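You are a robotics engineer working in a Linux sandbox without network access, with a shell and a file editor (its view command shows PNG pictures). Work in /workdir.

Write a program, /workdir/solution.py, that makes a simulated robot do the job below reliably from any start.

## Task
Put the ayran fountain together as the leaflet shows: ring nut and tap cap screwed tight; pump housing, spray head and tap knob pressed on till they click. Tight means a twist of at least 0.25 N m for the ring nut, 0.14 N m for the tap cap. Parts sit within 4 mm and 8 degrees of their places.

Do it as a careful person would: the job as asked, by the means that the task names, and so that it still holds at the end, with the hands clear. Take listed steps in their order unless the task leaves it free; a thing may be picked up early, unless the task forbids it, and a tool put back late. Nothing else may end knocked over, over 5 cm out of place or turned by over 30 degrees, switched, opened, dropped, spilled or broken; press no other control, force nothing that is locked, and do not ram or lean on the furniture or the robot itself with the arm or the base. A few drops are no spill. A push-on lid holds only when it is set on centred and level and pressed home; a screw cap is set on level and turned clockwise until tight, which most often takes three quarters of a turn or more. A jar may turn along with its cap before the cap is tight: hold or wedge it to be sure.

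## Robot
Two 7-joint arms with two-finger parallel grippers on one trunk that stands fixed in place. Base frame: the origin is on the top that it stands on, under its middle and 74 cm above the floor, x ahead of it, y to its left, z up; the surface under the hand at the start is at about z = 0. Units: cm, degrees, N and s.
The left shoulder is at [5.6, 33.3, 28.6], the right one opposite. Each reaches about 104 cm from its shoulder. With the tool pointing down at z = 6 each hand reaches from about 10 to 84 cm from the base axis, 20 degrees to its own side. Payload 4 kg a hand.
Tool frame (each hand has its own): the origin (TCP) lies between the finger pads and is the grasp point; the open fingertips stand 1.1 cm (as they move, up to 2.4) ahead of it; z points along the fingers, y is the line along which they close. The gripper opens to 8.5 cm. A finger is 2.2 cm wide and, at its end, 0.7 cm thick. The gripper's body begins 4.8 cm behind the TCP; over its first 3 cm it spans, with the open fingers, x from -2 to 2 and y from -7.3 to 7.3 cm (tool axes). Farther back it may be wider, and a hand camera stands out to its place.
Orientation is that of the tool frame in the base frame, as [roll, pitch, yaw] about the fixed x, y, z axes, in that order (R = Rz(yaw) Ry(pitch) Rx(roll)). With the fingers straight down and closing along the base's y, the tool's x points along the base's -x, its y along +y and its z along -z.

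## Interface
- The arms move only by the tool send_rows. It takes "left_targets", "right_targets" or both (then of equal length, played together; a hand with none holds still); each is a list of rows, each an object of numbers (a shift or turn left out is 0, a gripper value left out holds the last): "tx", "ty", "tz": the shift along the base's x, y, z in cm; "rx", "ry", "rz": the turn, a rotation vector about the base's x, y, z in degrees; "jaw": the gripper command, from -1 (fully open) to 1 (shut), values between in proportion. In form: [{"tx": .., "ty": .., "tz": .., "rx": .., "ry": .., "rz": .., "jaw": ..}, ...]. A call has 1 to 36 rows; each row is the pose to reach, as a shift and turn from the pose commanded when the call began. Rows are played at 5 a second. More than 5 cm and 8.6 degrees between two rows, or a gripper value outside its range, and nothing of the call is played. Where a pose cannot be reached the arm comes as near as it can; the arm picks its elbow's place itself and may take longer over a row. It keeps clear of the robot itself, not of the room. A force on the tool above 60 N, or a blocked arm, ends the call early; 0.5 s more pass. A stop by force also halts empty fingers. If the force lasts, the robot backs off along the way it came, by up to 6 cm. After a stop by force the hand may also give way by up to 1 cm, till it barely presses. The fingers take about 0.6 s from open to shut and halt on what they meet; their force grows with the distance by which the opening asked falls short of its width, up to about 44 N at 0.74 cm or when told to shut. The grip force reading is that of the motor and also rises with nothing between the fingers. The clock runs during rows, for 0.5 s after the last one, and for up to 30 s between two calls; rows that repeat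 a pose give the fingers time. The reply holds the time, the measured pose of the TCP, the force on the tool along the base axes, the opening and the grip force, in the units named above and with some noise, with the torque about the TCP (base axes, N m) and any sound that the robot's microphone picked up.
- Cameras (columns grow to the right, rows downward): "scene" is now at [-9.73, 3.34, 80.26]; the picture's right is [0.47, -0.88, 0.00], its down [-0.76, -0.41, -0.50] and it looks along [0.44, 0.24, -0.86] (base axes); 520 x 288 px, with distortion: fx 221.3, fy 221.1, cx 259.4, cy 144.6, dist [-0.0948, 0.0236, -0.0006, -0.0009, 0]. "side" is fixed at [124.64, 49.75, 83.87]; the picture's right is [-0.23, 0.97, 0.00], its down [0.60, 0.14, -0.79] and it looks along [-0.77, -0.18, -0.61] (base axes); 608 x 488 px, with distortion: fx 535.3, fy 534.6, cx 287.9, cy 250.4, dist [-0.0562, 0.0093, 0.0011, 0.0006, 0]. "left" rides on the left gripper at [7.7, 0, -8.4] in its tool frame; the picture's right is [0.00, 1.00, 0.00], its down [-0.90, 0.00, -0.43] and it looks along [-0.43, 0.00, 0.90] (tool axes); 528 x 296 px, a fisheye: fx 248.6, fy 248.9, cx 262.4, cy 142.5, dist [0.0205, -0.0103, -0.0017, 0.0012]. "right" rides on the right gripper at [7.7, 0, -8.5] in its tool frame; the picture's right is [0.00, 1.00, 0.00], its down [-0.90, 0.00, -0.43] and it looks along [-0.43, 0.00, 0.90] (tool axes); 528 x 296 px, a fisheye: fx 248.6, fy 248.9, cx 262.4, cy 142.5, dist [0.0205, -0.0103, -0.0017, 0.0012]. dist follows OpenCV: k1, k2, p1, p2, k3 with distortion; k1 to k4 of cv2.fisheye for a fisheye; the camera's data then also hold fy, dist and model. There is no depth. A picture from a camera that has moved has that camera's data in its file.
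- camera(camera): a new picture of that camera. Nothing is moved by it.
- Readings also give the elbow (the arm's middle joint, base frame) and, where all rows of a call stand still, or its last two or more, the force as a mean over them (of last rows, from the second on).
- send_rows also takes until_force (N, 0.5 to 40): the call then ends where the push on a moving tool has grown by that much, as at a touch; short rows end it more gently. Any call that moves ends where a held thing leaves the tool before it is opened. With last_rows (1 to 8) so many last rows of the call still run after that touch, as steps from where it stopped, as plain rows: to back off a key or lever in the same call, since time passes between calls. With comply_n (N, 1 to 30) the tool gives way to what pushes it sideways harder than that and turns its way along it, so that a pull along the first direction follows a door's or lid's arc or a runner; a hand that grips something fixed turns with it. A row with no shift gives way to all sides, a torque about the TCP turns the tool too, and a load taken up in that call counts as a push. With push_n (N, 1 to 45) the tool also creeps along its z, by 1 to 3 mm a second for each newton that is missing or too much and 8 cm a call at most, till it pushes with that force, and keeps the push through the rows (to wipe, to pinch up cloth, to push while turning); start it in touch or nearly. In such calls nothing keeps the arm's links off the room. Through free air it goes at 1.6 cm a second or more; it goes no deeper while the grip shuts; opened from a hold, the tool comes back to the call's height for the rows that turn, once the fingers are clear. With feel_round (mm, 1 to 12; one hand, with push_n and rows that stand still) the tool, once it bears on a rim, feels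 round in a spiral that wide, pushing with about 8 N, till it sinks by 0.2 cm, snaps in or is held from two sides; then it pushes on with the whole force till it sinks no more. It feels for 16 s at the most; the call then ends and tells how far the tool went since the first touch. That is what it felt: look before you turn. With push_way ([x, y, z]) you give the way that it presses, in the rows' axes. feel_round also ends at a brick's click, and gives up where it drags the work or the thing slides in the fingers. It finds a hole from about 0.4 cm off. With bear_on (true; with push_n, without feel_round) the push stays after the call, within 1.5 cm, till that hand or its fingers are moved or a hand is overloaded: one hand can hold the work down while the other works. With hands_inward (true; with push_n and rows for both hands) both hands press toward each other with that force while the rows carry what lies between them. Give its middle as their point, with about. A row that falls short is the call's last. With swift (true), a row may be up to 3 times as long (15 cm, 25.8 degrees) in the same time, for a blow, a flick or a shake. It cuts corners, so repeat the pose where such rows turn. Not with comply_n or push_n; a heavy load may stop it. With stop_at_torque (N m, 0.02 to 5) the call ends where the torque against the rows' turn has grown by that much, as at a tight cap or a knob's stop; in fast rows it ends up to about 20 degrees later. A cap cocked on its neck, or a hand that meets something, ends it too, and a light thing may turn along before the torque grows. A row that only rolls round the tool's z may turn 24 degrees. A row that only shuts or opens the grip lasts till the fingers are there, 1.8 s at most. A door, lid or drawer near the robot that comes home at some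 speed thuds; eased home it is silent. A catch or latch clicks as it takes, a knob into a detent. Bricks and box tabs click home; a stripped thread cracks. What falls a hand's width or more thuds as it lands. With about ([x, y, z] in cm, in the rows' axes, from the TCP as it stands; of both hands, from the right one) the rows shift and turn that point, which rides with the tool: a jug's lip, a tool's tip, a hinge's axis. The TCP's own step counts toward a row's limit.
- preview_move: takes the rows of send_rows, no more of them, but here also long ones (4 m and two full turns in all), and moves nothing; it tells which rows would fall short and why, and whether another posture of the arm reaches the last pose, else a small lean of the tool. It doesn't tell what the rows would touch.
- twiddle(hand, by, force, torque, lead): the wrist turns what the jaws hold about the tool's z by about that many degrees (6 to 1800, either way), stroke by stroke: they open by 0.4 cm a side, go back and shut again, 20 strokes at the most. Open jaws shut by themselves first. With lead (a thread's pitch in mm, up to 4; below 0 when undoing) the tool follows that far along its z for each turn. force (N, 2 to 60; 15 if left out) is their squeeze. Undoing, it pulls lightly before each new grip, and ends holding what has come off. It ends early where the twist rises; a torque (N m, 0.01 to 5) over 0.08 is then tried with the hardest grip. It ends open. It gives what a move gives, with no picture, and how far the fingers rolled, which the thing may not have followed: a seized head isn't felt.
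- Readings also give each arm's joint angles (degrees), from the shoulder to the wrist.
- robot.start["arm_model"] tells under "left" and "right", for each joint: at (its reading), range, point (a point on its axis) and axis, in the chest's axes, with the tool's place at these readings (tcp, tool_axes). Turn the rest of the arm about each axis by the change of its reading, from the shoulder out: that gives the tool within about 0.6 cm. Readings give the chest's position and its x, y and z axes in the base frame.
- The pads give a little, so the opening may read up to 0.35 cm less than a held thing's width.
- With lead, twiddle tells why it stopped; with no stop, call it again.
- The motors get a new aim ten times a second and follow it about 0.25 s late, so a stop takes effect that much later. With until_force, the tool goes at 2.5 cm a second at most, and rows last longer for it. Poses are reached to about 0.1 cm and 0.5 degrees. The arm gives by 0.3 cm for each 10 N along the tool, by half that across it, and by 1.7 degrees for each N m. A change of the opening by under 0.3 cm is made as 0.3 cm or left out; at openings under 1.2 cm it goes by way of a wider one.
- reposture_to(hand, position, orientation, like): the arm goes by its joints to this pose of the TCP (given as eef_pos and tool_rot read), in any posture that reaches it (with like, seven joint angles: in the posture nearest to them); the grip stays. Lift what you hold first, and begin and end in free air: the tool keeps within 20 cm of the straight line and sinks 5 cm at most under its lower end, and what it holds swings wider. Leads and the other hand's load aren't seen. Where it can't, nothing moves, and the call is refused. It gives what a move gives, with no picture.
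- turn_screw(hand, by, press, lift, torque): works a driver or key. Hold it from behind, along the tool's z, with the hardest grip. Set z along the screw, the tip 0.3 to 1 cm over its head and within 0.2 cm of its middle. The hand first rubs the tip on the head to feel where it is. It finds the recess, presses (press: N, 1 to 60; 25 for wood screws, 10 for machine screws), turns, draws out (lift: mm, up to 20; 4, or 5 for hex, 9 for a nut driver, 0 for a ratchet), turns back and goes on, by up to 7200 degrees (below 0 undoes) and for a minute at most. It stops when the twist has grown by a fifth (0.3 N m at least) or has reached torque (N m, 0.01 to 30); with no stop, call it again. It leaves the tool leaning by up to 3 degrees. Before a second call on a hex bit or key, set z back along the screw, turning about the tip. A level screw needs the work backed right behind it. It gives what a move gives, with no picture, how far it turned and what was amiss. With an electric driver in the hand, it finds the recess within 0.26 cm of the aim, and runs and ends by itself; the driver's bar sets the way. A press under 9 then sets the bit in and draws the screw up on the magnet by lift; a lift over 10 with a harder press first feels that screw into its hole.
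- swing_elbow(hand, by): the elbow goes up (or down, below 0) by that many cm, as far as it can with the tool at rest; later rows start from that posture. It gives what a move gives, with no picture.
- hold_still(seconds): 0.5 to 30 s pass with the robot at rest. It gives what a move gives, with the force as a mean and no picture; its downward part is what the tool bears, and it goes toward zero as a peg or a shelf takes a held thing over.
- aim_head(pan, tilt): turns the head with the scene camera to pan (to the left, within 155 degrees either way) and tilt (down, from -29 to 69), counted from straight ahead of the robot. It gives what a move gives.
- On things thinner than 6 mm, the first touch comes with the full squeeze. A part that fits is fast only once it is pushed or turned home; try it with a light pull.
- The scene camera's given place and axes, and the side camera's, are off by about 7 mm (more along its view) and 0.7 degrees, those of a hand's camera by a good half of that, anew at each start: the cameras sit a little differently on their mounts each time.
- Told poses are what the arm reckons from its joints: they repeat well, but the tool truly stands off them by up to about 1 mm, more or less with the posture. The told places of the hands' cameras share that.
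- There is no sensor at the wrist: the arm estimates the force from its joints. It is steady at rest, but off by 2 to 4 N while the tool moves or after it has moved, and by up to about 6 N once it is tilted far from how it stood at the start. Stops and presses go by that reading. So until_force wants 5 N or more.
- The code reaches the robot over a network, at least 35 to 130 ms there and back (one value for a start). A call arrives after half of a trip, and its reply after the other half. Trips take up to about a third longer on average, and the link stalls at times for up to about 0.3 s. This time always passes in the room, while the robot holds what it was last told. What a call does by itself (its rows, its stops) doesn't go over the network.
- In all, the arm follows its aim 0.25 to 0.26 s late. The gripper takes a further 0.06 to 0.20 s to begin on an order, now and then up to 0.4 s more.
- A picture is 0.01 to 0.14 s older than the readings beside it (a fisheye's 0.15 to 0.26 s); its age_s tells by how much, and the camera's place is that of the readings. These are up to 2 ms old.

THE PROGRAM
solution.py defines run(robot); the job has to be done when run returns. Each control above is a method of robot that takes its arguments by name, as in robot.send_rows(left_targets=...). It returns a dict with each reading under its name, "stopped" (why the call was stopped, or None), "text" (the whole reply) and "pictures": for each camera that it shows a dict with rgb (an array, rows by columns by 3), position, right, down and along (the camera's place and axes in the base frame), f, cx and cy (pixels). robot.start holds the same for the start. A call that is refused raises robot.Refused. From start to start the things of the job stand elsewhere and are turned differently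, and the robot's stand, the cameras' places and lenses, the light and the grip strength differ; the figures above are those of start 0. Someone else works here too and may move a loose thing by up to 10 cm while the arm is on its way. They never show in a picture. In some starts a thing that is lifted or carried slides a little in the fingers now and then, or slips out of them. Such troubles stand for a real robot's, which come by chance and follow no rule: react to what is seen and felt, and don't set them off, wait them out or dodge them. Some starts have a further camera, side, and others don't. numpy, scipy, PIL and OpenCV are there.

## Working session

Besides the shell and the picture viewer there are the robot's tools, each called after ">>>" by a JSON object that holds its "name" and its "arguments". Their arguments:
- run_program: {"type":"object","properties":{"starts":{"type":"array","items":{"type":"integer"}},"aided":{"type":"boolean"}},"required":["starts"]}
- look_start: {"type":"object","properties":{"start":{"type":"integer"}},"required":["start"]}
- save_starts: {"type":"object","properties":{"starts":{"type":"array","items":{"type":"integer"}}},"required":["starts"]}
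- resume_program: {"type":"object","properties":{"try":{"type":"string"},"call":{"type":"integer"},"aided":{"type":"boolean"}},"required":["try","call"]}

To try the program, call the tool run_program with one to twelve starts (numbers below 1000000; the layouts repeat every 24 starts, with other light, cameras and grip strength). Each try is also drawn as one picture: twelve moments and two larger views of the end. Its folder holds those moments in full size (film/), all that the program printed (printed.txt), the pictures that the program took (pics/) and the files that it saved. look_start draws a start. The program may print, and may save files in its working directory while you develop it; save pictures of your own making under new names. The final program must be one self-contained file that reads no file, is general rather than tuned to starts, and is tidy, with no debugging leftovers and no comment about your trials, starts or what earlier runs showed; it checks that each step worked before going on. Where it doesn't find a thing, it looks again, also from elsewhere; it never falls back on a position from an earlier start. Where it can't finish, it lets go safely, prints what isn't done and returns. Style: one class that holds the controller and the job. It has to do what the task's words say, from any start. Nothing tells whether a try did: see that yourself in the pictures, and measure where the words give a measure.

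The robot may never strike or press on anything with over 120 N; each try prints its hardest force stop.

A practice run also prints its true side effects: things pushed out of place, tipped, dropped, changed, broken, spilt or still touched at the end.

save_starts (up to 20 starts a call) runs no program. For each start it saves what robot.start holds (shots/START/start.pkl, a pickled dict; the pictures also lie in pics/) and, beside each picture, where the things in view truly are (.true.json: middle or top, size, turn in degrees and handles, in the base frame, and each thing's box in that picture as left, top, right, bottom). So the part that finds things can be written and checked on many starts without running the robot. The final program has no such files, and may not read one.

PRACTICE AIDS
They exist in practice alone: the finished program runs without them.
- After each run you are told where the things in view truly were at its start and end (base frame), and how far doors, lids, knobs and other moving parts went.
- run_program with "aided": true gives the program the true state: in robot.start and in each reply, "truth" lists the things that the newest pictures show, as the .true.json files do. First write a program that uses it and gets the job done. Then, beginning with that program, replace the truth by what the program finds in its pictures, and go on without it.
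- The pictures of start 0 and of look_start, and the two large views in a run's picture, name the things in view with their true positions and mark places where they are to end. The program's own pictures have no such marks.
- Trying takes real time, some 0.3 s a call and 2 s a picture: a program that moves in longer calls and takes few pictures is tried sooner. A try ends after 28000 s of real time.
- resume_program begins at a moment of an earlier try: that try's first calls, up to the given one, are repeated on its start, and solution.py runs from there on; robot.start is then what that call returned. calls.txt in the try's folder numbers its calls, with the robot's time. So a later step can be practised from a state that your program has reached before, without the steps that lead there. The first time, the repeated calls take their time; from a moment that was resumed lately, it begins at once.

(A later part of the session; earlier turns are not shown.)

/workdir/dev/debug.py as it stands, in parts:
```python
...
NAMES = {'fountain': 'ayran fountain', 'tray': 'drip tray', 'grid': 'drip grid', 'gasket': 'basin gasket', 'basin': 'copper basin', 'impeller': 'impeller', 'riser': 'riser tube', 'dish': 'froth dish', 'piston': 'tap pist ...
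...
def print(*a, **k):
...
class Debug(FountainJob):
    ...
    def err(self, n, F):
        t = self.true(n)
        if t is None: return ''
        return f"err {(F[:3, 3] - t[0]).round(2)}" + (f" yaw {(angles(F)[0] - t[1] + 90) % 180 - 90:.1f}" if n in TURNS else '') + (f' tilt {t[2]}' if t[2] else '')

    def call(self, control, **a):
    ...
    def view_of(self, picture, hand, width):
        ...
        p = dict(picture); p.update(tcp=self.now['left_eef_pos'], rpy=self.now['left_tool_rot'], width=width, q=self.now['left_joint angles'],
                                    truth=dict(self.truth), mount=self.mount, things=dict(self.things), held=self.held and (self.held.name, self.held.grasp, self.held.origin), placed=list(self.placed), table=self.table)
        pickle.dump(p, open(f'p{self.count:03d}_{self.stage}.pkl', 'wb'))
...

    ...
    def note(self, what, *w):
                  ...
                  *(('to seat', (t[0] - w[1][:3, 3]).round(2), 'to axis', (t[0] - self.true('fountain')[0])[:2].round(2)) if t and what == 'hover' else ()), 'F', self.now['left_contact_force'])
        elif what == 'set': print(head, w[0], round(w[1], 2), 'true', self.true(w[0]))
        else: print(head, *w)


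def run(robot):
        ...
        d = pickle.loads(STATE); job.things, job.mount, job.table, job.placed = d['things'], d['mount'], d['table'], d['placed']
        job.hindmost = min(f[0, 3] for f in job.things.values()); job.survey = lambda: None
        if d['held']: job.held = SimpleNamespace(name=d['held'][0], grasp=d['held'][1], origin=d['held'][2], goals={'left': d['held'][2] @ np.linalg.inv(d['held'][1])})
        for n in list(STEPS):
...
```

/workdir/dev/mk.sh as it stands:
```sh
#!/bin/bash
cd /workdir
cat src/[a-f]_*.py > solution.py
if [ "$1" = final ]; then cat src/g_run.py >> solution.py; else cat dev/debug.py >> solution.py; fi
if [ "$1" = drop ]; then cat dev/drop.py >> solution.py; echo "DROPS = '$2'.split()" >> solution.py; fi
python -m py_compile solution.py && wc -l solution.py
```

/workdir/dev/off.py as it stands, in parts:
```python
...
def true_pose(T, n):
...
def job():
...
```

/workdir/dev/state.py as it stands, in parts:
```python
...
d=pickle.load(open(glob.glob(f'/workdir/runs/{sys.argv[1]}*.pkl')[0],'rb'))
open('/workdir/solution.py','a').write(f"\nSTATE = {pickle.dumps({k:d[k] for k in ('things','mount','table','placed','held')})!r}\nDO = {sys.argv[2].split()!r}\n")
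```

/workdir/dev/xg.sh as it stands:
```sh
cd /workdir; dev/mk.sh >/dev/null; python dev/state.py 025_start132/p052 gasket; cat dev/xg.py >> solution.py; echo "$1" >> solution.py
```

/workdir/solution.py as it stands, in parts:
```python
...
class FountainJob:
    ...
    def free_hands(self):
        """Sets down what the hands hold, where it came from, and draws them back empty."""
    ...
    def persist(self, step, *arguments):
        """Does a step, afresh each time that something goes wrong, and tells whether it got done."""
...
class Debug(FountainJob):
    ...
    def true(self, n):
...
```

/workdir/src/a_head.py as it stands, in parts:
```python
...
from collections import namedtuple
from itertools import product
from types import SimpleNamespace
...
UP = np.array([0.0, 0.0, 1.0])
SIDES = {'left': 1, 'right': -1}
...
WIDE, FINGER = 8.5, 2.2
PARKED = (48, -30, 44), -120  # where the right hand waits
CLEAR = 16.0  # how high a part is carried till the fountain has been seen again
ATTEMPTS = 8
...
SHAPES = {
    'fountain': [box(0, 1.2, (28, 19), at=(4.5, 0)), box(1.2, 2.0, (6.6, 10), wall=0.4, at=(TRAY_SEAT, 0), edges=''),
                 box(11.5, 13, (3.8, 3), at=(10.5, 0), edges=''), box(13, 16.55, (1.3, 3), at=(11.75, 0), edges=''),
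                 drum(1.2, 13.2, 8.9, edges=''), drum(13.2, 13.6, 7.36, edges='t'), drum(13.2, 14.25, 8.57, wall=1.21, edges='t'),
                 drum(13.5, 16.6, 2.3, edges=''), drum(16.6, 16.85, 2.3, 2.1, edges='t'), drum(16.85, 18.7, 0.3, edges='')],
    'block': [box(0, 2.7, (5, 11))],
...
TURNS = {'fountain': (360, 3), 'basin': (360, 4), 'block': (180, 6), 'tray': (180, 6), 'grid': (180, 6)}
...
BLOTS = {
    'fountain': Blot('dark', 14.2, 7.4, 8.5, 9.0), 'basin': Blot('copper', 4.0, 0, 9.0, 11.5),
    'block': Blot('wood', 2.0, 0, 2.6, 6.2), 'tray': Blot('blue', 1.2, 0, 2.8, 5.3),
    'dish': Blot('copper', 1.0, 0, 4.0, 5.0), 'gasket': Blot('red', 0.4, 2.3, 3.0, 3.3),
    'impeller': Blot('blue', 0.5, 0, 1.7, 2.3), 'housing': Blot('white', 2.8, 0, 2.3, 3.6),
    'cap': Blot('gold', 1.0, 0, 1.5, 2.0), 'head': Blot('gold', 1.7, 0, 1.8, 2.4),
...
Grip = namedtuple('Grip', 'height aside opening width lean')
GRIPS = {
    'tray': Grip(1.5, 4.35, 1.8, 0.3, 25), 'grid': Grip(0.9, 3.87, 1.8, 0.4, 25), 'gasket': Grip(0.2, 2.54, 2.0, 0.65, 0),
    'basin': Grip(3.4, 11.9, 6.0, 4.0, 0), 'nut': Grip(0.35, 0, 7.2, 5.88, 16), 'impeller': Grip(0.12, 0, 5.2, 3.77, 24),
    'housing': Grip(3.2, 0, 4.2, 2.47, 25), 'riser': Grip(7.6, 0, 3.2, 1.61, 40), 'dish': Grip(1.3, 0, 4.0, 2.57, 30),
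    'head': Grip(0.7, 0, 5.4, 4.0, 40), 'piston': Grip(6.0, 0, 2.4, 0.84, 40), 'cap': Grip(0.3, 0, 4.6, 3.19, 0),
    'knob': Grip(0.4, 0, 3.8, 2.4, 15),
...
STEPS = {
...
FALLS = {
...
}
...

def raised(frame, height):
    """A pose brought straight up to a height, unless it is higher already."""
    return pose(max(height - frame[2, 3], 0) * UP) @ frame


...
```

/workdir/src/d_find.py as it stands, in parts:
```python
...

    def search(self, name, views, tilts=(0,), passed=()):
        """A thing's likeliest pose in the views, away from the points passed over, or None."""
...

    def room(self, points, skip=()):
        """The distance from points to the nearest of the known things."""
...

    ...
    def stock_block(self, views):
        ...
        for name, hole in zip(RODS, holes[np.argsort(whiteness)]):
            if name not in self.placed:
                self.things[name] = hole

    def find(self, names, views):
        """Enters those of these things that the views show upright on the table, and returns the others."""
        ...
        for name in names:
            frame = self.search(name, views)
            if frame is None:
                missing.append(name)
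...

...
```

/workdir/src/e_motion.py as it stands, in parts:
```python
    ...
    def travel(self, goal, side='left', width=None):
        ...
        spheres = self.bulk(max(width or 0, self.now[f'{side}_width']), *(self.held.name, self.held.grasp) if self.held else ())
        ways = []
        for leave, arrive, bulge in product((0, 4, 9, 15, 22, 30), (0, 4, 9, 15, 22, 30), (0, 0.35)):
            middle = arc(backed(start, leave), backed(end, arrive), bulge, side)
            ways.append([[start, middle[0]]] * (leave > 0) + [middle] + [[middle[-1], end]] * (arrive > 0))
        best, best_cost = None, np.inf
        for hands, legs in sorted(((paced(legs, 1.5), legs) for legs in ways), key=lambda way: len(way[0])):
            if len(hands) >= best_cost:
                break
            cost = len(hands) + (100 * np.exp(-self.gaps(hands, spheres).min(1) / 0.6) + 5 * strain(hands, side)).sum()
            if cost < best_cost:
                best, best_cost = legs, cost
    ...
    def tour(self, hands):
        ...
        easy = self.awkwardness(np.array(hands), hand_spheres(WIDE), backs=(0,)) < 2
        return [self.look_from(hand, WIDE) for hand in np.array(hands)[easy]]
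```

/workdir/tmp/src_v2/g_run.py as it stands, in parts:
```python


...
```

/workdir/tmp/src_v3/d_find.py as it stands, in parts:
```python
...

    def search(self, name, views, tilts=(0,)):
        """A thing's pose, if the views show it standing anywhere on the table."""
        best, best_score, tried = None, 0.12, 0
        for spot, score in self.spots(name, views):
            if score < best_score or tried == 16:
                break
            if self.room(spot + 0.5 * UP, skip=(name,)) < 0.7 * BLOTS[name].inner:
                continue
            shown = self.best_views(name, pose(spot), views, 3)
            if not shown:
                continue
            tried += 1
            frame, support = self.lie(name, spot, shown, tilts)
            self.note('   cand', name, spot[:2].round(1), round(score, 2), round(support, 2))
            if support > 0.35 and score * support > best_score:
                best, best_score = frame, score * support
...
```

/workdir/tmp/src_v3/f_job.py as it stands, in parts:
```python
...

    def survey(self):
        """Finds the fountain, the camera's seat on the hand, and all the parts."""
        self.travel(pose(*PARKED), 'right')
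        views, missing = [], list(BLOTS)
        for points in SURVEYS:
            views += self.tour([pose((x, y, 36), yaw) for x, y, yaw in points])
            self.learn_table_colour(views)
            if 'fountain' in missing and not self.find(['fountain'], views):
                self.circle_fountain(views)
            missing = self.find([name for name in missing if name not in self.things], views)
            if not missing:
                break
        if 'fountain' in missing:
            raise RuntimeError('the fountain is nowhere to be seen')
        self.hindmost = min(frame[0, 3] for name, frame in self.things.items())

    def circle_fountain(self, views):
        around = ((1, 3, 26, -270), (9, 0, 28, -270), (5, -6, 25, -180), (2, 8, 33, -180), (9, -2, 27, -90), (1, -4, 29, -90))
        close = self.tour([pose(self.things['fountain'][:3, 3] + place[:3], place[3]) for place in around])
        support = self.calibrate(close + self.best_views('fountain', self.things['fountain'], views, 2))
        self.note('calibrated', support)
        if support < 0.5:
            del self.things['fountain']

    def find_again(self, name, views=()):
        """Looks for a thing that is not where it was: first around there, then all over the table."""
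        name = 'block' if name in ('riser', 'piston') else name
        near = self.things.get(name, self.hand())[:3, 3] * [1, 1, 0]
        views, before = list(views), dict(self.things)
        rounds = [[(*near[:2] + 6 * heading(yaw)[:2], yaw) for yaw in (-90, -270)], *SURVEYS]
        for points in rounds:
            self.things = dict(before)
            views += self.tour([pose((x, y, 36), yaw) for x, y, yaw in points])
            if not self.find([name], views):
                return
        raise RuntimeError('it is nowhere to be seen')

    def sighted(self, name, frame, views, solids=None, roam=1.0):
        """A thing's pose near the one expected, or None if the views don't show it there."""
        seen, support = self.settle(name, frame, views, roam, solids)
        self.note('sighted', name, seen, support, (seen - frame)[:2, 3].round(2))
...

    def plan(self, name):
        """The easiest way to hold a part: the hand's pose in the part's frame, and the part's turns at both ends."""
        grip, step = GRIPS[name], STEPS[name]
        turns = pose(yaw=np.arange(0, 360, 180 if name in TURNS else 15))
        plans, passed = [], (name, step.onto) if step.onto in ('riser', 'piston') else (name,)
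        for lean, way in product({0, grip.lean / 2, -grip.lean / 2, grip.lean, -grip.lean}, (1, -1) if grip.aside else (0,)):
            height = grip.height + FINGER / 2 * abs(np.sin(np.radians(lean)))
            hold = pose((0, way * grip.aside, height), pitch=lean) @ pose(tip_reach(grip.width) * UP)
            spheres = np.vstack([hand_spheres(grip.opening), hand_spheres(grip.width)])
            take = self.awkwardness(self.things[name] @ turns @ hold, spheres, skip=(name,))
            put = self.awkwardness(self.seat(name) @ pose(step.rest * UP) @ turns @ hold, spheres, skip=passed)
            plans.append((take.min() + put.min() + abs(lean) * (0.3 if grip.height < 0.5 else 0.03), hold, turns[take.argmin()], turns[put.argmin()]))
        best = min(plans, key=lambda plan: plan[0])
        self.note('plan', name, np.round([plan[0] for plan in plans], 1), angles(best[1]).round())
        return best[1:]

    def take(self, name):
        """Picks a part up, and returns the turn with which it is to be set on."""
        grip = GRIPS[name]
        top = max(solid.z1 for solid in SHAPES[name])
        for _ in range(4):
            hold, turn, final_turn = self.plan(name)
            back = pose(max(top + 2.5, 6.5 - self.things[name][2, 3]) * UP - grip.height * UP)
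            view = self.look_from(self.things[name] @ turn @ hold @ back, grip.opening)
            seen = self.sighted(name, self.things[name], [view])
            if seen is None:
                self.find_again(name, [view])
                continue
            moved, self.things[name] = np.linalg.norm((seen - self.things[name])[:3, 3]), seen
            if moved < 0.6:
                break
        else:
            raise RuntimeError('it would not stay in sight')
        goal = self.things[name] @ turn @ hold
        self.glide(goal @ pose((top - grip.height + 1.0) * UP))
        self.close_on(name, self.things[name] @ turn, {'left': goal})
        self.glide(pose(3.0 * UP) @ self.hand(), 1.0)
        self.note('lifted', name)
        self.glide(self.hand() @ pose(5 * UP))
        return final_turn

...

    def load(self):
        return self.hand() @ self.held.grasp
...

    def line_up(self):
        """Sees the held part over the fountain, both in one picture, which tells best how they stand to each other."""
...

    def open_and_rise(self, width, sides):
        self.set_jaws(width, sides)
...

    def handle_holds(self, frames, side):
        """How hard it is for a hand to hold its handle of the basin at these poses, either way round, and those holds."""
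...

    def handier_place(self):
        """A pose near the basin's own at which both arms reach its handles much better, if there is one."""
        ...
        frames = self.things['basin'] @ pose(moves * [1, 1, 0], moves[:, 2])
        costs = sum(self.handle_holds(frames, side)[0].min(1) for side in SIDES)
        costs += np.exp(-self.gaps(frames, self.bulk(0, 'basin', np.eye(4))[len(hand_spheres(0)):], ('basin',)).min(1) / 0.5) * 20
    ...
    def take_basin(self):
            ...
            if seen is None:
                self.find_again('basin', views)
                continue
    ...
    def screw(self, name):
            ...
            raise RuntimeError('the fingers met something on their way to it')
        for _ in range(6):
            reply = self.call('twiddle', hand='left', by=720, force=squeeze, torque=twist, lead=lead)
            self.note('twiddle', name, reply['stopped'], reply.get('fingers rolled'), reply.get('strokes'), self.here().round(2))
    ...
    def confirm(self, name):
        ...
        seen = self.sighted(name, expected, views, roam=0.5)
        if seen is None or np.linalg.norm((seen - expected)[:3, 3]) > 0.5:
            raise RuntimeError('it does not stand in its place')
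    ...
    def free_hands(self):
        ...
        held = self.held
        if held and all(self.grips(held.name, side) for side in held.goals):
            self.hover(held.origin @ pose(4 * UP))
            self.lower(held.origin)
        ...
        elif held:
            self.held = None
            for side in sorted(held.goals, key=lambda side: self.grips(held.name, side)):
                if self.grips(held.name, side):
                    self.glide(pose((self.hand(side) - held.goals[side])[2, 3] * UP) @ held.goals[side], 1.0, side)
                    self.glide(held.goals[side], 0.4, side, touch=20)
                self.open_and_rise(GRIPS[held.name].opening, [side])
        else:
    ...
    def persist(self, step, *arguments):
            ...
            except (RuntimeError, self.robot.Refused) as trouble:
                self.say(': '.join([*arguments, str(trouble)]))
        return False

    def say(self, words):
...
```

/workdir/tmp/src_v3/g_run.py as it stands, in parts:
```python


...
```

```bash
cd /workdir; python - <<'EOF'
def edit(path, pairs):
    s = open(path).read()
    for a, b in pairs:
        assert s.count(a) == 1, (path, a, s.count(a))
        s = s.replace(a, b)
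    open(path, 'w').write(s)
def between(path, a, b, new):
    s = open(path).read(); i = s.index(a); k = s.index(b, i) if b else len(s)
    open(path, 'w').write(s[:i] + new + s[k:])

edit('src/a_head.py', [
("CLEAR = 16.0  # how high a part is carried till the fountain has been seen again", "CLEAR = 15.0  # the height at which the hands cross the table, in case something has been moved"),
("from itertools import product", "from itertools import islice, product"),
('''def raised(frame, height):
    """A pose brought straight up to a height, unless it is higher already."""
    return pose(max(height - frame[2, 3], 0) * UP) @ frame
''', '''def spot_of(name, frame):
    """The point under the middle of a thing that stands or lies."""
    return (frame @ np.linalg.inv(resting(name, tilt_of(frame))))[:3, 3]


def righting_holds(name, tilt, aim):
    """Poses of a hand, in a fallen part's frame, in which it can take the part at one tilt and leave it at another."""
    fall, rests, holds = FALLS[name], (resting(name, tilt), resting(name, aim)), []
    reach = tip_reach(fall.width)
    for place, way, lean in product(fall.places, (1, -1), (-10, 0, 5, 9, 13, 20)):
        hand = pose(into_base(rests[0], place * UP), 90 - 90 * way, lean + way * (tilt - aim) / 2)
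        hold = np.linalg.inv(rests[0]) @ hand @ pose((reach - 0.9) * UP)
        for rest in rests:
            lowest = into_base(rest @ hold, [(x, 0, -reach) for x in (-FINGER / 2, FINGER / 2)])[:, 2].min()
            hold = pose(max(0.15 - lowest, 0) * rest[2, :3]) @ hold
        holds.append(hold)
    return np.array(holds)
'''),
])

between('src/d_find.py', "    def search(self", "    def room(self", '''    def search(self, name, views, tilts=(0,)):
        """The poses at which the views seem to show a thing, the likeliest first."""
        spots = [(spot, score) for spot, score in self.spots(name, views)
                 if self.room(spot + np.outer((0.5, 3, 5), UP), self.group(name)).min() > 0.7 * BLOTS[name].inner][:16]
        found = []
        for (spot, score), (_, next_score) in zip(spots, [*spots[1:], (None, 0.12)]):
            shown = self.best_views(name, pose(spot), views, 3)
            frame, support = self.lie(name, spot, shown, tilts) if shown else (None, 0.0)
            self.note('   cand', name, spot[:2].round(1), round(score, 2), round(support, 2))
            if support > 0.35:
                found = sorted([*found, (score * support, frame)], key=lambda entry: entry[0])
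            while found and found[-1][0] > next_score:
                yield found.pop()[1]

''')
edit('src/d_find.py', [("frame = self.search(name, views)\n", "frame = next(self.search(name, views), None)\n")])

edit('src/e_motion.py', [
('''        ways = []
        for leave, arrive, bulge in product((0, 4, 9, 15, 22, 30), (0, 4, 9, 15, 22, 30), (0, 0.35)):
            middle = arc(backed(start, leave), backed(end, arrive), bulge, side)
            ways.append([[start, middle[0]]] * (leave > 0) + [middle] + [[middle[-1], end]] * (arrive > 0))
        best, best_cost = None, np.inf
        for hands, legs in sorted(((paced(legs, 1.5), legs) for legs in ways), key=lambda way: len(way[0])):
            if len(hands) >= best_cost:
                break
            cost = len(hands) + (100 * np.exp(-self.gaps(hands, spheres).min(1) / 0.6) + 5 * strain(hands, side)).sum()
''', '''        far, ways = np.linalg.norm((end - start)[:2]) > 6, []
        for leave, arrive, bulge in product((0, 4, 9, 15, 22, 30), (0, 4, 9, 15, 22, 30), (0, 0.35)):
            middle = arc(backed(start, leave), backed(end, arrive), bulge, side)
            legs = [[start, middle[0]]] * (leave > 0) + [middle] + [[middle[-1], end]] * (arrive > 0)
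            lows = [into_base(pose(place[:3], *place[3:]), spheres[:, :3])[:, 2].min() for place in middle[[0, -1]]]
            hands = paced(legs, 1.5)
            ways.append((len(hands) + 3 * far * np.maximum(CLEAR - np.array(lows), 0).sum(), hands, legs))
        best, best_cost = None, np.inf
        for cost, hands, legs in sorted(ways, key=lambda way: way[0]):
            if cost >= best_cost:
                break
            cost += (100 * np.exp(-self.gaps(hands, spheres).min(1) / 0.6) + 5 * strain(hands, side)).sum()
'''),
('''        return [self.look_from(hand, WIDE) for hand in np.array(hands)[easy]]
''', '''        return [self.look_from(hand, WIDE) for hand in np.array(hands)[easy]]

    def overlook(self, points):
        """The views from high over the table at these rows of [x, y, yaw]."""
        return self.tour([pose((x, y, 36), yaw) for x, y, yaw in points])
'''),
])

between('src/f_job.py', "    def survey(self):", "    def sighted(self", '''    def survey(self):
        """Finds the fountain, the camera's seat on the hand, and all the parts."""
        self.travel(pose(*PARKED), 'right')
        views, missing = [], [name for name in BLOTS if name not in RODS]
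        for points in SURVEYS:
            views += self.overlook(points)
            self.learn_table_colour(views)
            if 'fountain' in missing and not self.find(['fountain'], views):
                self.circle_fountain(views)
                missing.remove('fountain')
            missing = self.find(missing, views)
            if not missing:
                break
        if 'fountain' in missing:
            raise RuntimeError('the fountain is nowhere to be seen')
        self.homes = [frame[:3, 3].copy() for name, frame in self.things.items() if name in GRIPS and name not in RODS]
        self.hindmost = min(frame[0, 3] for frame in self.things.values())

    def circle_fountain(self, views):
        around = ((1, 3, 26, -270), (9, 0, 28, -270), (5, -6, 25, -180), (2, 8, 33, -180), (9, -2, 27, -90), (1, -4, 29, -90))
        close = self.tour([pose(self.things['fountain'][:3, 3] + place[:3], place[3]) for place in around])
        support = self.calibrate(close + self.best_views('fountain', self.things['fountain'], views, 2))
        self.note('calibrated', support)
        if support < 0.55:
            self.mount = np.eye(4)
            raise RuntimeError('the fountain is not where it seemed to be')

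    def find_again(self, name):
        """Looks for a thing that may have moved or fallen: first around where it was, then all over the table."""
        near, views = spot_of(name, self.things.get(name, self.things['fountain']))[:2], []
        tilts = (0,) * (name not in RODS) + (FALLS[name].tilts if name in FALLS else ())
        for points in ([(*near + 6 * heading(yaw)[:2], yaw) for yaw in (-90, -270)], *SURVEYS):
            views += self.overlook(points)
            if name in RODS and not self.find(['block'], views) and self.inspect(name, self.things[name], (0,)):
                return
            if any(self.inspect(name, guess, tilts) for guess in islice(self.search(name, views, tilts), 3)):
                return
        raise RuntimeError(f'the {name} is nowhere to be seen')

    def inspect(self, name, guess, tilts):
        """Looks closely at what may be a thing, tells whether it is that, and if so notes how it stands or lies."""
        before, spot, views = dict(self.things), spot_of(name, guess), []
        self.enter(name, guess)
        for height in (8, 20):
            if len(views) < 2:
                views += self.tour(pose((*spot[:2], top_of(name, guess) + height), (-90, -180, -270)))
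        frame, support = self.lie(name, spot, views, tilts) if views else (guess, 0.0)
        self.note('inspected', name, frame, support)
        self.enter(name, frame)
        if support < 0.45:
            self.things = before
        return support >= 0.45

    def fountain_stays(self, view):
        """Whether a view shows the fountain where it was, or too little of it to tell."""
        name = self.landmark()
        if len(self.edges_in(view, name, self.things[name])[0]) < 60:
            return True
        seen = self.sighted(name, self.things[name], [view], roam=0.6)
        return seen is not None and apart(seen, self.things[name]) < 0.6

''')

between('src/f_job.py', "    def plan(self, name):", "    def load(self):", '''    def plan(self, name):
        """The easiest way to take an upright part to its seat: grip, hand's pose in the part's frame, and turn on the seat."""
        grip, step = GRIPS[name], STEPS[name]
        turns = pose(yaw=np.arange(0, 360, 180 if name in TURNS else 15))
        spheres = np.vstack([hand_spheres(grip.opening), hand_spheres(grip.width)])
        plans, passed = [], (name, step.onto) if step.onto in RODS else (name,)
        for lean, way in product({0, grip.lean / 2, -grip.lean / 2, grip.lean, -grip.lean}, (1, -1) if grip.aside else (0,)):
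            height = grip.height + FINGER / 2 * abs(np.sin(np.radians(lean)))
            hold = pose((0, way * grip.aside, height), pitch=lean) @ pose(tip_reach(grip.width) * UP)
            take = self.awkwardness(self.things[name] @ turns @ hold, spheres, skip=(name,))
            put = self.awkwardness(self.seat(name) @ pose(step.rest * UP) @ turns @ hold, spheres, skip=passed)
            plans.append((take.min() + put.min() + abs(lean) * (0.3 if grip.height < 0.5 else 0.03), hold, turns[take.argmin()], turns[put.argmin()]))
        _, hold, first, last = min(plans, key=lambda plan: plan[0])
        self.note('plan', name, np.round([plan[0] for plan in plans], 1), angles(hold).round())
        self.things[name] = self.things[name] @ first
        return grip, hold, last

    def free_places(self, name, tilt):
        """Poses at which there is room to set a part down at this tilt."""
        in_block = name in RODS and not tilt
        points = (self.things['block'] @ HOLES)[:, :3, 3] if in_block else self.homes
        places = np.array([pose(point, yaw) for point in points for yaw in range(0, 360, 30)]) @ resting(name, tilt)
        rooms = np.array([self.room(into_base(place, skin(SHAPES[name])), (name, 'block')[:1 + in_block]).min() for place in places])
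        return places[rooms >= min(1.5, rooms.max())]

    def plan_righting(self, name, may_shift):
        """The easiest way to get a fallen part nearer to upright: grip, hand's pose in the part's frame, and new pose.

        With may_shift it may also be laid as it is at a handier place.
        """
        fall, lying, plans = FALLS[name], self.things[name], []
        tilt, grip = round(tilt_of(lying)), Grip(0, 0, fall.width + 1.6, fall.width, 0)
        turns = pose(yaw=np.arange(0, 360 if tilt == 180 else 1, 180 if name in TURNS else 30))

        def costs(frames, hold):
            return self.awkwardness(frames @ hold, hand_spheres(grip.opening), skip=(name,), backs=(0, 4, 8))
        for aim in {0, 0 if name in RODS else 20, *fall.tilts}:
            if not (25 < tilt - aim < 110 or may_shift and aim == tilt):
                continue
            places = self.free_places(name, aim)
            later = aim / 22 + np.linalg.norm(places[:, :2, 3] - lying[:2, 3], axis=1) / 100
            if aim > 20:
                later += np.min([costs(places, hold) for hold in righting_holds(name, aim, max(aim - 90, 0))[2::3]], 0)
            for hold in righting_holds(name, tilt, aim):
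                take, put = costs(lying @ turns, hold), costs(places, hold) + later
                plans.append((take.min() + put.min(), hold, turns[take.argmin()], places[put.argmin()]))
        cost, hold, turn, place = min(plans, key=lambda plan: plan[0])
        self.note('righting', name, tilt, round(tilt_of(place)), 'cost', round(cost, 1), stance(lying @ turn @ hold, 'left').round(), stance(place @ hold, 'left').round())
        self.things[name] = lying @ turn
        return grip, hold, place

    def take(self, name):
        """Picks a part up, standing it up first if it has fallen over, and returns its turn on the seat."""
        shifted = False
        for _ in range(8):
            fallen = tilt_of(self.things[name]) > 10
            grip, hold, goal = self.plan_righting(name, not shifted) if fallen else self.plan(name)
            if not self.pick(name, grip, hold):
                continue
            if not fallen:
                return goal
            self.hover(pose(3 * UP) @ goal)
            if not self.lower(goal) and name in RODS and tilt_of(goal) < 10:
                raise RuntimeError('it would not go into the block')
            self.let_go(goal)
            self.find_again(name)
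            shifted = True
        raise RuntimeError('it would not stay upright and in sight')

    def pick(self, name, grip, hold):
        """Picks a part up with the hand at this pose in its frame, unless a look from near shows it elsewhere."""
        expected = self.things[name]
        tips = into_base(expected @ hold, -tip_reach(grip.width) * UP)[2]
        depth = top_of(name, expected) - tips
        view = self.look_from(expected @ hold @ pose(max(depth + 2.5, 6.5 - tips) * UP), grip.opening)
        seen = self.sighted(name, expected, [view])
        if seen is None:
            self.find_again(name)
            return False
        self.things[name] = seen
        if apart(seen, expected) > 0.6:
            return False
        self.glide(seen @ hold @ pose((depth + 1.0) * UP))
        self.close_on(name, grip, {'left': seen @ hold})
        self.glide(pose(3 * UP) @ self.hand(), 1.0)
        self.note('lifted', name)
        self.glide(self.hand() @ pose(5 * UP))
        return True

    def close_on(self, name, grip, goals):
        """Lowers open hands round a part, sees that it is still there, and grips it."""
        origin = self.things[name]
        for side, goal in goals.items():
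            if self.glide(goal, 0.5, side, touch=8):
                raise RuntimeError('the fingers met something on their way to it')
            self.glide(goal, side=side)
        seen = self.sighted(name, origin, [self.look()])
        if seen is None or apart(seen, origin) > 0.6:
            raise RuntimeError('it is not between the fingers')
        self.set_jaws(0, goals)
        if not all(self.grips(grip, side) for side in goals):
            raise RuntimeError('the fingers did not close on it')
        del self.things[name]
        self.heard = ''
        self.held = SimpleNamespace(name=name, grip=grip, origin=origin, goals=goals, grasp=np.linalg.inv(self.hand()) @ origin)
        self.note('gripped', name)

    def grips(self, grip, side):
        """Whether a hand's opening is that of this grip."""
        return max(grip.width - 0.7, 0.15) < self.now[f'{side}_width'] < grip.width + 0.3

''')

between('src/f_job.py', "    def line_up(self):", "    def open_and_rise(self", '''    def line_up(self, view):
        """Takes from one view of the held part over the fountain how the two stand to each other."""
        load = self.load()

        def placing(x, view=None):
            return pose(x[:3]) @ load @ pose((0, 0, 0), 0, *x[3:]), self.mount
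        x, support = self.fit(self.held.name, [view], placing, (1, 1, 1, 10, 10), roam=0.6)
        fountain = self.sighted('fountain', self.things['fountain'], [view], roam=0.4)
        self.note('line up', x.round(2), round(support, 2))
        if fountain is None or support < 0.5:
            raise RuntimeError('it is not over its seat')
        self.held.grasp = np.linalg.inv(self.hand()) @ placing(x)[0]
        self.things['fountain'][:3, 3] = fountain[:3, 3]

    def lower(self, goal):
        """Lowers the held part till it bears, feels round or pushes if that is too soon, and tells whether it got to the goal."""
        self.carry(pose(-0.4 * UP) @ goal, 0.2, touch=7)
        both = len(self.held.goals) == 2
        leeway = 1.0 if both else 0.3
        if self.load()[2, 3] > goal[2, 3] + leeway:
            self.note('feel', self.held.name, self.load()[2, 3])
            if not both and self.call('send_rows', left_targets=[{}] * 2, push_n=9, feel_round=6, push_way=[0, 0, -1])['stopped']:
                leeway = 1.0  # it is in, and may have slid in the fingers
            self.carry(pose((goal[2, 3] - 0.4 - self.load()[2, 3]) * UP) @ self.load(), 0.2, touch=18 if both else 7)
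        self.note('set', self.held.name, self.load()[2, 3])
        return self.load()[2, 3] < goal[2, 3] + leeway

    def put(self, name, turn):
        """Sees that the fountain is still in its place, sets the held part on its seat and lets go of it."""
        step = STEPS[name]
        above, low = turn @ pose((step.entry + 1.5) * UP), step.entry < CLEAR
        self.hover(self.seat(name) @ (pose((3, 0, CLEAR)) @ turn if low else above))
        view = self.look()
        if not self.fountain_stays(view):
            raise RuntimeError('the fountain has been moved')
        if low:
            self.hover(self.seat(name) @ above)
        if name == 'gasket':
            self.line_up(view)
            self.carry(self.seat(name) @ above)
            self.note('hover', name, self.seat(name) @ above)
        seat = self.seat(name) @ turn
        if not self.lower(seat @ pose(step.rest * UP)):
            self.carry(self.seat(name) @ above, 1.0)
            raise RuntimeError('it would not go on')
        if name == 'piston':
            self.carry(pose((step.home - 0.3 - self.load()[2, 3]) * UP) @ self.load(), 0.3, touch=32)
        self.placed.append(name)
        self.let_go(seat @ pose(min(self.load()[2, 3], step.rest) * UP))

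    def let_go(self, place):
        held, self.things[self.held.name], self.held = self.held, place, None
        self.open_and_rise(held.grip.width + 1.0, held.goals)

''')

between('src/f_job.py', "    def handle_holds(self", "    def handier_place(self", '''    def handle_holds(self, frames, side, handles):
        """How hard it is for a hand to hold the basin at these poses by these handles, either way round, and those holds."""
        grip = GRIPS['basin']
        holds = np.concatenate([pose((0, SIDES[handle] * grip.aside, grip.height + tip_reach(grip.width)), [-90, 90]) for handle in handles])
        costs = [self.awkwardness(frames @ hold, self.bulk(grip.opening), side, ('basin',), (0, 5)) for hold in holds]
        return np.transpose(costs) + 0.5 * np.arange(len(holds)), holds

    def grip_basin(self, sides, goal):
        """Grips the basin with both hands or with one, in the way that is easiest here and at the goal."""
        basin, goals = self.things['basin'], {}
        for side in sides:
            costs, holds = self.handle_holds(np.array([basin, goal]), side, [side] if len(sides) == 2 else SIDES)
            goals[side] = basin @ holds[costs.sum(0).argmin()]
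            self.travel(goals[side] @ pose(5 * UP), side, GRIPS['basin'].opening)
        self.close_on('basin', GRIPS['basin'], goals)

''')
edit('src/f_job.py', [
("self.handle_holds(frames, side)[0]", "self.handle_holds(frames, side, [side])[0]"),
("self.find_again('basin', views)", "self.find_again('basin')"),
("        for _ in range(6):\n            reply = self.call('twiddle'", "        for _ in range(3):\n            reply = self.call('twiddle'"),
("np.linalg.norm((seen - expected)[:3, 3]) > 0.5", "apart(seen, expected) > 0.5"),
("if held and all(self.grips(held.name, side) for side in held.goals):\n            self.hover(held.origin @ pose(4 * UP))",
 "if held and all(self.grips(held.grip, side) for side in held.goals):\n            self.hover(pose(4 * UP) @ held.origin)"),
("""            self.held = None
            for side in sorted(held.goals, key=lambda side: self.grips(held.name, side)):
                if self.grips(held.name, side):
""", """            self.things[held.name], self.held = pose(self.load()[:3, 3] * [1, 1, 0], angles(self.load())[0]), None
            for side in sorted(held.goals, key=lambda side: self.grips(held.grip, side)):
                if self.grips(held.grip, side):
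"""),
("self.open_and_rise(GRIPS[held.name].opening, [side])", "self.open_and_rise(held.grip.opening, [side])"),
("""        if name not in self.placed:
            if name not in self.things:
                self.find_again(name)
""", """        unsure, self.unsure = self.unsure, False
        if unsure and not all(map(self.fountain_stays, self.overlook([(*self.things['fountain'][:2, 3], -180)]))):
            self.find_again(self.landmark())
        if name not in self.placed:
            if unsure or name not in self.things:
                self.find_again(name)
"""),
("""                self.say(': '.join([*arguments, str(trouble)]))
""", """                self.say(': '.join([*arguments, str(trouble)]))
                self.unsure = True
"""),
])
edit('dev/debug.py', [
("        elif what == 'set':", "        elif what == 'inspected':\n            t = self.truth.get(NAMES[w[0]]); print(head, w[0], f'p{self.count} support {w[2]:.2f} tilt {tilt_of(w[1]):.0f} at', spot_of(w[0], w[1]).round(2), *(('true', t['centre'], t['tilt']) if t else ()))\n        elif what == 'set':"),
("placed=list(self.placed), table=self.table)", "placed=list(self.placed), table=self.table, homes=self.homes)"),
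("job.survey = lambda: None\n", "job.survey = lambda: None; job.homes = d['homes']\n"),
("SimpleNamespace(name=d['held'][0], grasp", "SimpleNamespace(name=d['held'][0], grip=GRIPS[d['held'][0]], grasp"),
("""        if t is None: return ''
""", """        if t is None: return ''
        if tilt_of(F) > 10: return f"lying {tilt_of(F):.0f}/{t[2]} off {(spot_of(n, F) - t[0])[:2].round(2)}"
"""),
])
edit('dev/state.py', [("'placed','held')", "'placed','held','homes')")])
EOF
dev/mk.sh
```

```text
1298 solution.py
```

```bash
cd /workdir/dev; cat > srch.py <<'EOF'
from off import *
for run in sorted(glob.glob('/workdir/runs/03[12]*')):
    run=run.split('/')[-1]
    j=job(); vs=load(j,run+'/p*_tour'); d=vs[-1].d; j.table=d['table']; T=d['truth']
    j.things={n:true_pose(T,n) for n in ('fountain','block','basin')}
    for n in NAMES:
        if n in FALLS or n in('dish','gasket'):
            t=T[NAMES[n]]; c=np.array(t['centre'])
            if 0<c[2]<4.6 and n not in RODS: j.things[n]=pose(c*[1,1,0])
    j.hindmost=min(f[0,3] for f in d['things'].values())
    for n in sys.argv[1].split():
        t=T[NAMES[n]]; c=np.array(t['centre'])
        if not 0<c[2]<4: continue
        sp=[(s,sc) for s,sc in j.spots(n,vs) if j.room(s+np.outer((.5,3,5),UP),(n,)).min()>0.7*BLOTS[n].inner]
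        ds=[np.linalg.norm((s-c)[:2]) for s,sc in sp]
        k=next((i for i,x in enumerate(ds) if x<4),None)
        out=f'{run[-3:]} {n} tilt {t["tilt"]} n={len(sp)} '+(f'rank {k} d {ds[k]:.1f} score {sp[k][1]:.2f}' if k is not None else 'MISS')+' top '+' '.join(f'{sc:.2f}' for s,sc in sp[:4])
        if sys.argv[2:]:
            t0=time.time(); tilts=(0,)*(n not in RODS)+FALLS[n].tilts
            g=[(spot_of(n,F),tilt_of(F)) for F in islice(j.search(n,vs,tilts),1)]
            out+=' | '+' '.join(f'{np.linalg.norm((s-c)[:2]):.1f}@{a:.0f}' for s,a in g)+f' {time.time()-t0:.0f}s'
        print(out)
EOF
python srch.py "riser piston" 1; python srch.py "tray grid nut impeller housing head cap knob"
```

```text
255 riser tilt 94 n=4 rank 1 d 2.3 score 0.43 top 0.44 0.43 0.20 0.12 | 2.0@94 5s
255 piston tilt 90 n=55 rank 0 d 2.7 score 0.53 top 0.53 0.45 0.38 0.34 | 0.3@90 4s
256 riser tilt 94 n=12 rank 2 d 1.9 score 0.39 top 0.47 0.40 0.39 0.36 | 0.1@94 9s
256 piston tilt 90 n=65 rank 0 d 3.0 score 0.47 top 0.47 0.45 0.42 0.39 | 0.2@90 13s
257 riser tilt 94 n=3 rank 2 d 2.1 score 0.33 top 0.52 0.37 0.33 | 35.8@94 5s
257 piston tilt 90 n=42 rank 1 d 2.6 score 0.52 top 0.70 0.52 0.45 0.42 | 0.0@90 8s
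251 tray tilt 0 n=1 rank 0 d 0.2 score 0.94 top 0.94
251 grid tilt 0 n=17 rank 0 d 2.3 score 0.78 top 0.78 0.77 0.68 0.67
251 nut tilt 0 n=6 rank 0 d 0.2 score 0.62 top 0.62 0.18 0.13 0.13
251 impeller tilt 0 n=1 rank 0 d 0.1 score 0.95 top 0.95
251 housing tilt 0 n=38 rank 0 d 0.6 score 0.64 top 0.64 0.30 0.29 0.25
251 head tilt 141 n=1 rank 0 d 0.2 score 0.89 top 0.89
251 cap tilt 0 n=1 rank 0 d 0.0 score 0.92 top 0.92
251 knob tilt 180 n=28 rank 0 d 0.2 score 0.83 top 0.83 0.62 0.48 0.44
255 tray tilt 0 n=1 rank 0 d 0.3 score 0.91 top 0.91
255 grid tilt 180 n=14 MISS top 0.65 0.65 0.30 0.30
255 nut tilt 0 n=5 rank 1 d 3.3 score 0.15 top 0.16 0.15 0.14 0.14
255 impeller tilt 0 n=2 rank 0 d 0.4 score 0.94 top 0.94 0.16
255 housing tilt 0 n=39 rank 4 d 0.7 score 0.23 top 0.56 0.36 0.24 0.24
255 head tilt 0 n=1 rank 0 d 0.2 score 0.86 top 0.86
255 cap tilt 0 n=1 rank 0 d 0.2 score 0.64 top 0.64
255 knob tilt 90 n=27 rank 0 d 0.3 score 0.86 top 0.86 0.50 0.43 0.37
256 tray tilt 0 n=1 rank 0 d 0.1 score 0.93 top 0.93
256 grid tilt 0 n=26 rank 0 d 0.6 score 0.76 top 0.76 0.75 0.71 0.58
256 nut tilt 0 n=6 rank 0 d 0.4 score 0.60 top 0.60 0.20 0.16 0.15
256 impeller tilt 0 n=2 rank 0 d 0.0 score 0.96 top 0.96 0.26
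256 housing tilt 0 n=46 rank 0 d 0.4 score 0.44 top 0.44 0.31 0.29 0.28
256 head tilt 180 n=1 rank 0 d 0.2 score 0.95 top 0.95
256 cap tilt 0 n=2 rank 0 d 0.1 score 0.63 top 0.63 0.14
256 knob tilt 180 n=30 rank 1 d 0.3 score 0.60 top 0.63 0.60 0.42 0.41
257 tray tilt 0 n=1 rank 0 d 0.3 score 0.89 top 0.89
257 grid tilt 0 n=19 rank 0 d 2.4 score 0.79 top 0.79 0.64 0.59 0.59
257 nut tilt 0 n=10 rank 0 d 0.4 score 0.62 top 0.62 0.23 0.19 0.16
257 impeller tilt 0 n=1 rank 0 d 0.2 score 0.80 top 0.80
257 housing tilt 123 n=23 rank 2 d 1.9 score 0.24 top 0.47 0.31 0.24 0.23
257 head tilt 0 n=1 rank 0 d 0.3 score 0.95 top 0.95
260 tray tilt 0 n=1 rank 0 d 0.3 score 0.94 top 0.94
260 nut tilt 0 n=6 rank 0 d 0.4 score 0.64 top 0.64 0.17 0.15 0.14
260 impeller tilt 0 n=1 rank 0 d 0.3 score 0.90 top 0.90
260 housing tilt 0 n=36 rank 0 d 0.3 score 0.73 top 0.73 0.40 0.28 0.25
260 head tilt 57 n=4 rank 0 d 0.1 score 0.80 top 0.80 0.78 0.40 0.34
260 knob tilt 0 n=35 rank 0 d 3.7 score 0.72 top 0.72 0.60 0.42 0.38
```

```bash
cd /workdir; cat > dev/xr.py <<'EOF'


def run(robot):
    try: go(robot)
    except Exception: print(traceback.format_exc())


def go(robot):
    j = Debug(robot); rng = np.random.default_rng(int(robot.start['pictures']['left']['rgb'].sum()) % 9999)
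    j.persist(j.survey)
    def drop(n):
        j.take(n)
        o = j.held.origin[:3, 3] * [1, 1, 0]
        if n in RODS: o = o + [9, rng.uniform(-2, 8), 0]
        pitch = rng.choice([45, 55, 62])
        hands = pose(o + (13 if n in RODS else 8) * UP, np.arange(0, 360, 20), pitch)
        j.travel(hands[(j.awkwardness(hands, j.bulk(5, n, j.held.grasp)) + rng.uniform(0, 0.5, len(hands))).argmin()])
        try: j.set_jaws(GRIPS[n].width + 2.0)
        except RuntimeError: pass
        j.call('hold_still', seconds=1.5)
        j.free_hands()
        j.travel(pose(o + 30 * UP, -180), width=WIDE); j.look()
        print('DROP', n, pitch, j.true(n))
    def recover(n):
        j.find_again(n); j.take(n); j.free_hands(); j.look(); print('RECOVERED', n, j.true(n))
    j.say = lambda w: print(f'[{j.calls}] SAY', w)
    for n in DROPS:
        j.stage = n
        for k in range(2):
            print(f'[{j.calls}] ==== {n}')
            if not j.persist(drop, n): break
            tilt = j.true(n)[2]
            if j.true(n)[0][2] < -1: break
            for a in range(3):
                try:
                    if a: j.free_hands()
                    recover(n); break
                except (RuntimeError, robot.Refused) as e: print(f'[{j.calls}] SAY', n, e)
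            else: print('FAILED', n, j.true(n)); j.free_hands(); break
            if tilt > 10: break
    print('END', j.now['clock'], j.calls)
EOF
cat > dev/xr.sh <<'EOF'
cd /workdir; dev/mk.sh; cat dev/xr.py >> solution.py; echo "DROPS = '$1'.split()" >> solution.py
EOF
chmod +x dev/xr.sh; dev/xr.sh "impeller housing head cap knob riser piston"
```

```text
1298 solution.py
```

>>> {"name": "run_program", "arguments": {"starts": [255,256,257,260], "aided": true}}

```text
start 255: the program ran to its end; ended at 4422 s after 2459 calls; force stops 1, the hardest at 67 N; side effects: none; picture: runs/033_start255/film.png
truly, at the start (base frame, cm): ayran fountain middle [31.1, 23.2, 9.4], turned 91.0 degrees; drip tray middle [49.6, 43.3, 1.1], turned 101.0 degrees; drip grid middle [50.5, 60.8, 1.0], turned 75.0 degrees; basin gasket middle [37.4, 39.9, 0.4], turned 99.0 degrees; copper basin middle [25.0, -3.3, 3.0], turned 100.0 degrees; impeller middle [38.3, 61.2, 0.9], turned 81.0 degrees; riser tube middle [25.7, 44.8, 5.8], turned 122.0 degrees; froth dish middle [26.7, 61.7, 1.7], turned 79.0 degrees; tap piston middle [22.8, 49.5, 4.6], turned 122.0 degrees; ring nut middle [39.9, 54.0, 0.8], turned 83.0 degrees; pump housing middle [40.1, 70.5, 2.6], turned 81.0 degrees; spray head middle [28.6, 76.3, 1.4], turned 60.0 degrees; tap cap middle [47.7, 69.9, 0.8], turned 84.0 degrees; tap knob middle [40.3, 79.4, 1.2], turned 97.0 degrees; drying block middle [24.3, 47.2, 1.4], turned 122.0 degrees
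truly, at the end (base frame, cm): ayran fountain middle [31.1, 23.2, 9.4], turned 91.0 degrees; drip tray middle [49.6, 43.3, 1.1], turned 101.0 degrees; drip grid middle [50.5, 60.8, 1.0], turned 75.0 degrees; basin gasket middle [37.4, 39.9, 0.4], turned 99.0 degrees; copper basin middle [25.0, -3.3, 3.0], turned 100.0 degrees; impeller middle [41.2, 57.5, 1.3], turned 47.0 degrees; riser tube middle [25.7, 44.7, 5.8], turned 134.0 degrees; froth dish middle [26.7, 61.7, 1.7], turned 79.0 degrees; tap piston middle [36.6, 50.7, 0.7], turned -130.0 degrees; ring nut middle [39.9, 53.3, 0.8], turned 83.0 degrees; pump housing middle [38.1, 73.0, 2.6], turned 125.0 degrees; spray head middle [17.2, 80.5, 1.4], turned -22.0 degrees; tap cap middle [45.9, 75.3, 0.8], turned -56.0 degrees; tap knob middle [40.4, 79.7, 1.2], turned 167.0 degrees; leaflet middle [-3.6, 63.3, 13.3], turned 69.0 degrees

start 256: the program ran to its end; ended at 564 s after 275 calls; force stops 1, the hardest at 100 N; side effects: none; picture: runs/033_start256/film.png
truly, at the start (base frame, cm): ayran fountain middle [32.6, 24.8, 9.4], turned 89.0 degrees; drip tray middle [49.3, 43.6, 1.1], turned 98.0 degrees; drip grid middle [46.4, 57.0, 1.0], turned 80.0 degrees; basin gasket middle [38.7, 41.8, 0.4], turned 89.0 degrees; copper basin middle [30.6, -3.3, 3.0], turned 75.0 degrees; impeller middle [42.1, 65.2, 0.9], turned 102.0 degrees; riser tube middle [28.6, 47.1, 5.8], turned 103.0 degrees; froth dish middle [28.5, 63.3, 1.7], turned 90.0 degrees; tap piston middle [27.3, 52.5, 4.6], turned 103.0 degrees; ring nut middle [38.1, 53.3, 0.8], turned 90.0 degrees; pump housing middle [40.1, 75.6, 2.6], turned 71.0 degrees; spray head middle [32.7, 77.5, 1.4], turned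 82.0 degrees; tap cap middle [52.6, 68.3, 0.8], turned 77.0 degrees; tap knob middle [47.8, 78.7, 1.2], turned 87.0 degrees; leaflet middle [9.9, 68.6, 13.3], turned 88.0 degrees; drying block middle [28.0, 49.8, 1.4], turned 103.0 degrees
truly, at the end (base frame, cm): ayran fountain middle [32.6, 24.8, 9.4], turned 89.0 degrees; drip tray middle [49.3, 43.6, 1.1], turned 98.0 degrees; drip grid middle [46.4, 57.0, 1.0], turned 80.0 degrees; basin gasket middle [38.7, 41.8, 0.4], turned 89.0 degrees; copper basin middle [30.6, -3.3, 3.0], turned 75.0 degrees; impeller middle [53.1, 72.1, 0.9], turned 129.0 degrees; riser tube middle [28.6, 47.1, 5.8], turned 103.0 degrees; froth dish middle [28.5, 63.3, 1.7], turned 90.0 degrees; tap piston middle [27.3, 52.5, 4.6], turned 103.0 degrees; ring nut middle [38.1, 53.3, 0.8], turned 90.0 degrees; pump housing middle [36.9, 80.5, 3.5], turned 139.0 degrees; spray head middle [32.6, 77.4, 1.4], turned 82.0 degrees; tap cap middle [52.6, 68.3, 0.8], turned 77.0 degrees; tap knob middle [47.8, 78.7, 1.2], turned 87.0 degrees; drying block middle [28.0, 49.8, 1.4], turned 103.0 degrees; leaflet middle [11.4, 67.9, 13.3], turned 90.0 degrees

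start 257: the program ran to its end; ended at 2703 s after 1382 calls; force stops 3, the hardest at 125 N; side effects: none; picture: runs/033_start257/film.png
truly, at the start (base frame, cm): ayran fountain middle [38.6, 24.7, 9.4], turned 89.0 degrees; drip tray middle [50.2, 47.0, 1.1], turned 91.0 degrees; drip grid middle [50.8, 60.1, 1.0], turned 91.0 degrees; basin gasket middle [37.7, 44.5, 0.4], turned 78.0 degrees; copper basin middle [32.0, -1.8, 3.0], turned 81.0 degrees; impeller middle [38.5, 62.4, 0.9], turned 83.0 degrees; riser tube middle [26.3, 44.8, 5.8], turned 116.0 degrees; froth dish middle [28.5, 61.8, 1.7], turned 85.0 degrees; tap piston middle [23.9, 49.8, 4.6], turned 116.0 degrees; ring nut middle [39.5, 55.5, 0.8], turned 84.0 degrees; pump housing middle [38.9, 71.2, 2.6], turned 75.0 degrees; spray head middle [30.0, 77.4, 1.4], turned 111.0 degrees; tap cap middle [52.4, 68.3, 0.8], turned 110.0 degrees; tap knob middle [49.8, 73.9, 1.2], turned 105.0 degrees; leaflet middle [2.9, 62.4, 13.3], turned 71.0 degrees; drying block middle [25.1, 47.3, 1.4], turned 116.0 degrees
truly, at the end (base frame, cm): ayran fountain middle [38.6, 24.7, 9.4], turned 89.0 degrees; drip tray middle [50.2, 47.0, 1.1], turned 91.0 degrees; drip grid middle [50.8, 60.1, 1.0], turned 91.0 degrees; basin gasket middle [37.7, 44.3, 0.4], turned 77.0 degrees; copper basin middle [32.0, -1.8, 3.0], turned 81.0 degrees; impeller middle [36.0, 67.3, 1.8], turned -119.0 degrees; riser tube middle [32.7, 54.7, 1.6], turned 19.0 degrees; froth dish middle [28.5, 61.8, 1.7], turned 85.0 degrees; tap piston middle [39.5, 71.3, 0.7], turned -90.0 degrees; ring nut middle [39.5, 55.5, 0.8], turned 84.0 degrees; pump housing middle [48.7, 63.4, 3.5], turned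 -65.0 degrees; spray head middle [31.2, 77.7, 1.4], turned -124.0 degrees; tap cap middle [49.9, 74.2, 1.6], turned -11.0 degrees; tap knob middle [47.9, 76.0, 1.2], turned 114.0 degrees; leaflet middle [-9.9, 78.6, 13.3], turned 89.0 degrees; drying block middle [25.1, 47.3, 1.4], turned 115.0 degrees

start 260: the program ran to its end; ended at 2408 s after 1240 calls; force stops 1, the hardest at 60 N; side effects: none; picture: runs/033_start260/film.png
truly, at the start (base frame, cm): ayran fountain middle [32.6, 25.5, 9.4], turned 79.0 degrees; drip tray middle [47.7, 45.1, 1.1], turned 76.0 degrees; drip grid middle [49.6, 56.6, 1.0], turned 73.0 degrees; basin gasket middle [34.4, 42.5, 0.4], turned 97.0 degrees; copper basin middle [32.4, -5.4, 3.0], turned 68.0 degrees; impeller middle [37.9, 64.2, 0.9], turned 101.0 degrees; riser tube middle [23.8, 43.1, 5.8], turned 109.0 degrees; froth dish middle [28.2, 59.0, 1.7], turned 97.0 degrees; tap piston middle [22.0, 48.4, 4.6], turned 109.0 degrees; ring nut middle [38.1, 55.8, 0.8], turned 85.0 degrees; pump housing middle [31.7, 71.8, 2.6], turned 97.0 degrees; spray head middle [23.5, 72.1, 1.4], turned 97.0 degrees; tap cap middle [48.0, 67.8, 0.8], turned 110.0 degrees; tap knob middle [45.2, 74.6, 1.2], turned 114.0 degrees; drying block middle [22.9, 45.8, 1.4], turned 109.0 degrees
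truly, at the end (base frame, cm): ayran fountain middle [32.6, 25.5, 9.4], turned 79.0 degrees; drip tray middle [47.7, 45.1, 1.1], turned 76.0 degrees; drip grid middle [49.6, 56.5, 1.0], turned 73.0 degrees; basin gasket middle [34.4, 42.5, 0.4], turned 97.0 degrees; copper basin middle [32.4, -5.4, 3.0], turned 68.0 degrees; impeller middle [46.8, 57.0, 1.2], turned -161.0 degrees; riser tube middle [30.4, 53.1, 1.8], turned -155.0 degrees; froth dish middle [28.0, 59.4, 1.7], turned 97.0 degrees; tap piston middle [26.4, 46.6, 0.7], turned 17.0 degrees; ring nut middle [38.0, 55.5, 0.8], turned 85.0 degrees; pump housing middle [27.7, 75.9, 2.6], turned -171.0 degrees; spray head middle [28.7, 70.0, 1.4], turned -100.0 degrees; tap cap middle [47.9, 68.3, 0.8], turned 20.0 degrees; tap knob middle [45.6, 74.8, 1.2], turned 164.0 degrees; leaflet middle [5.1, 76.8, 13.3], turned 60.0 degrees; drying block middle [22.1, 45.5, 1.4], turned 108.0 degrees
```

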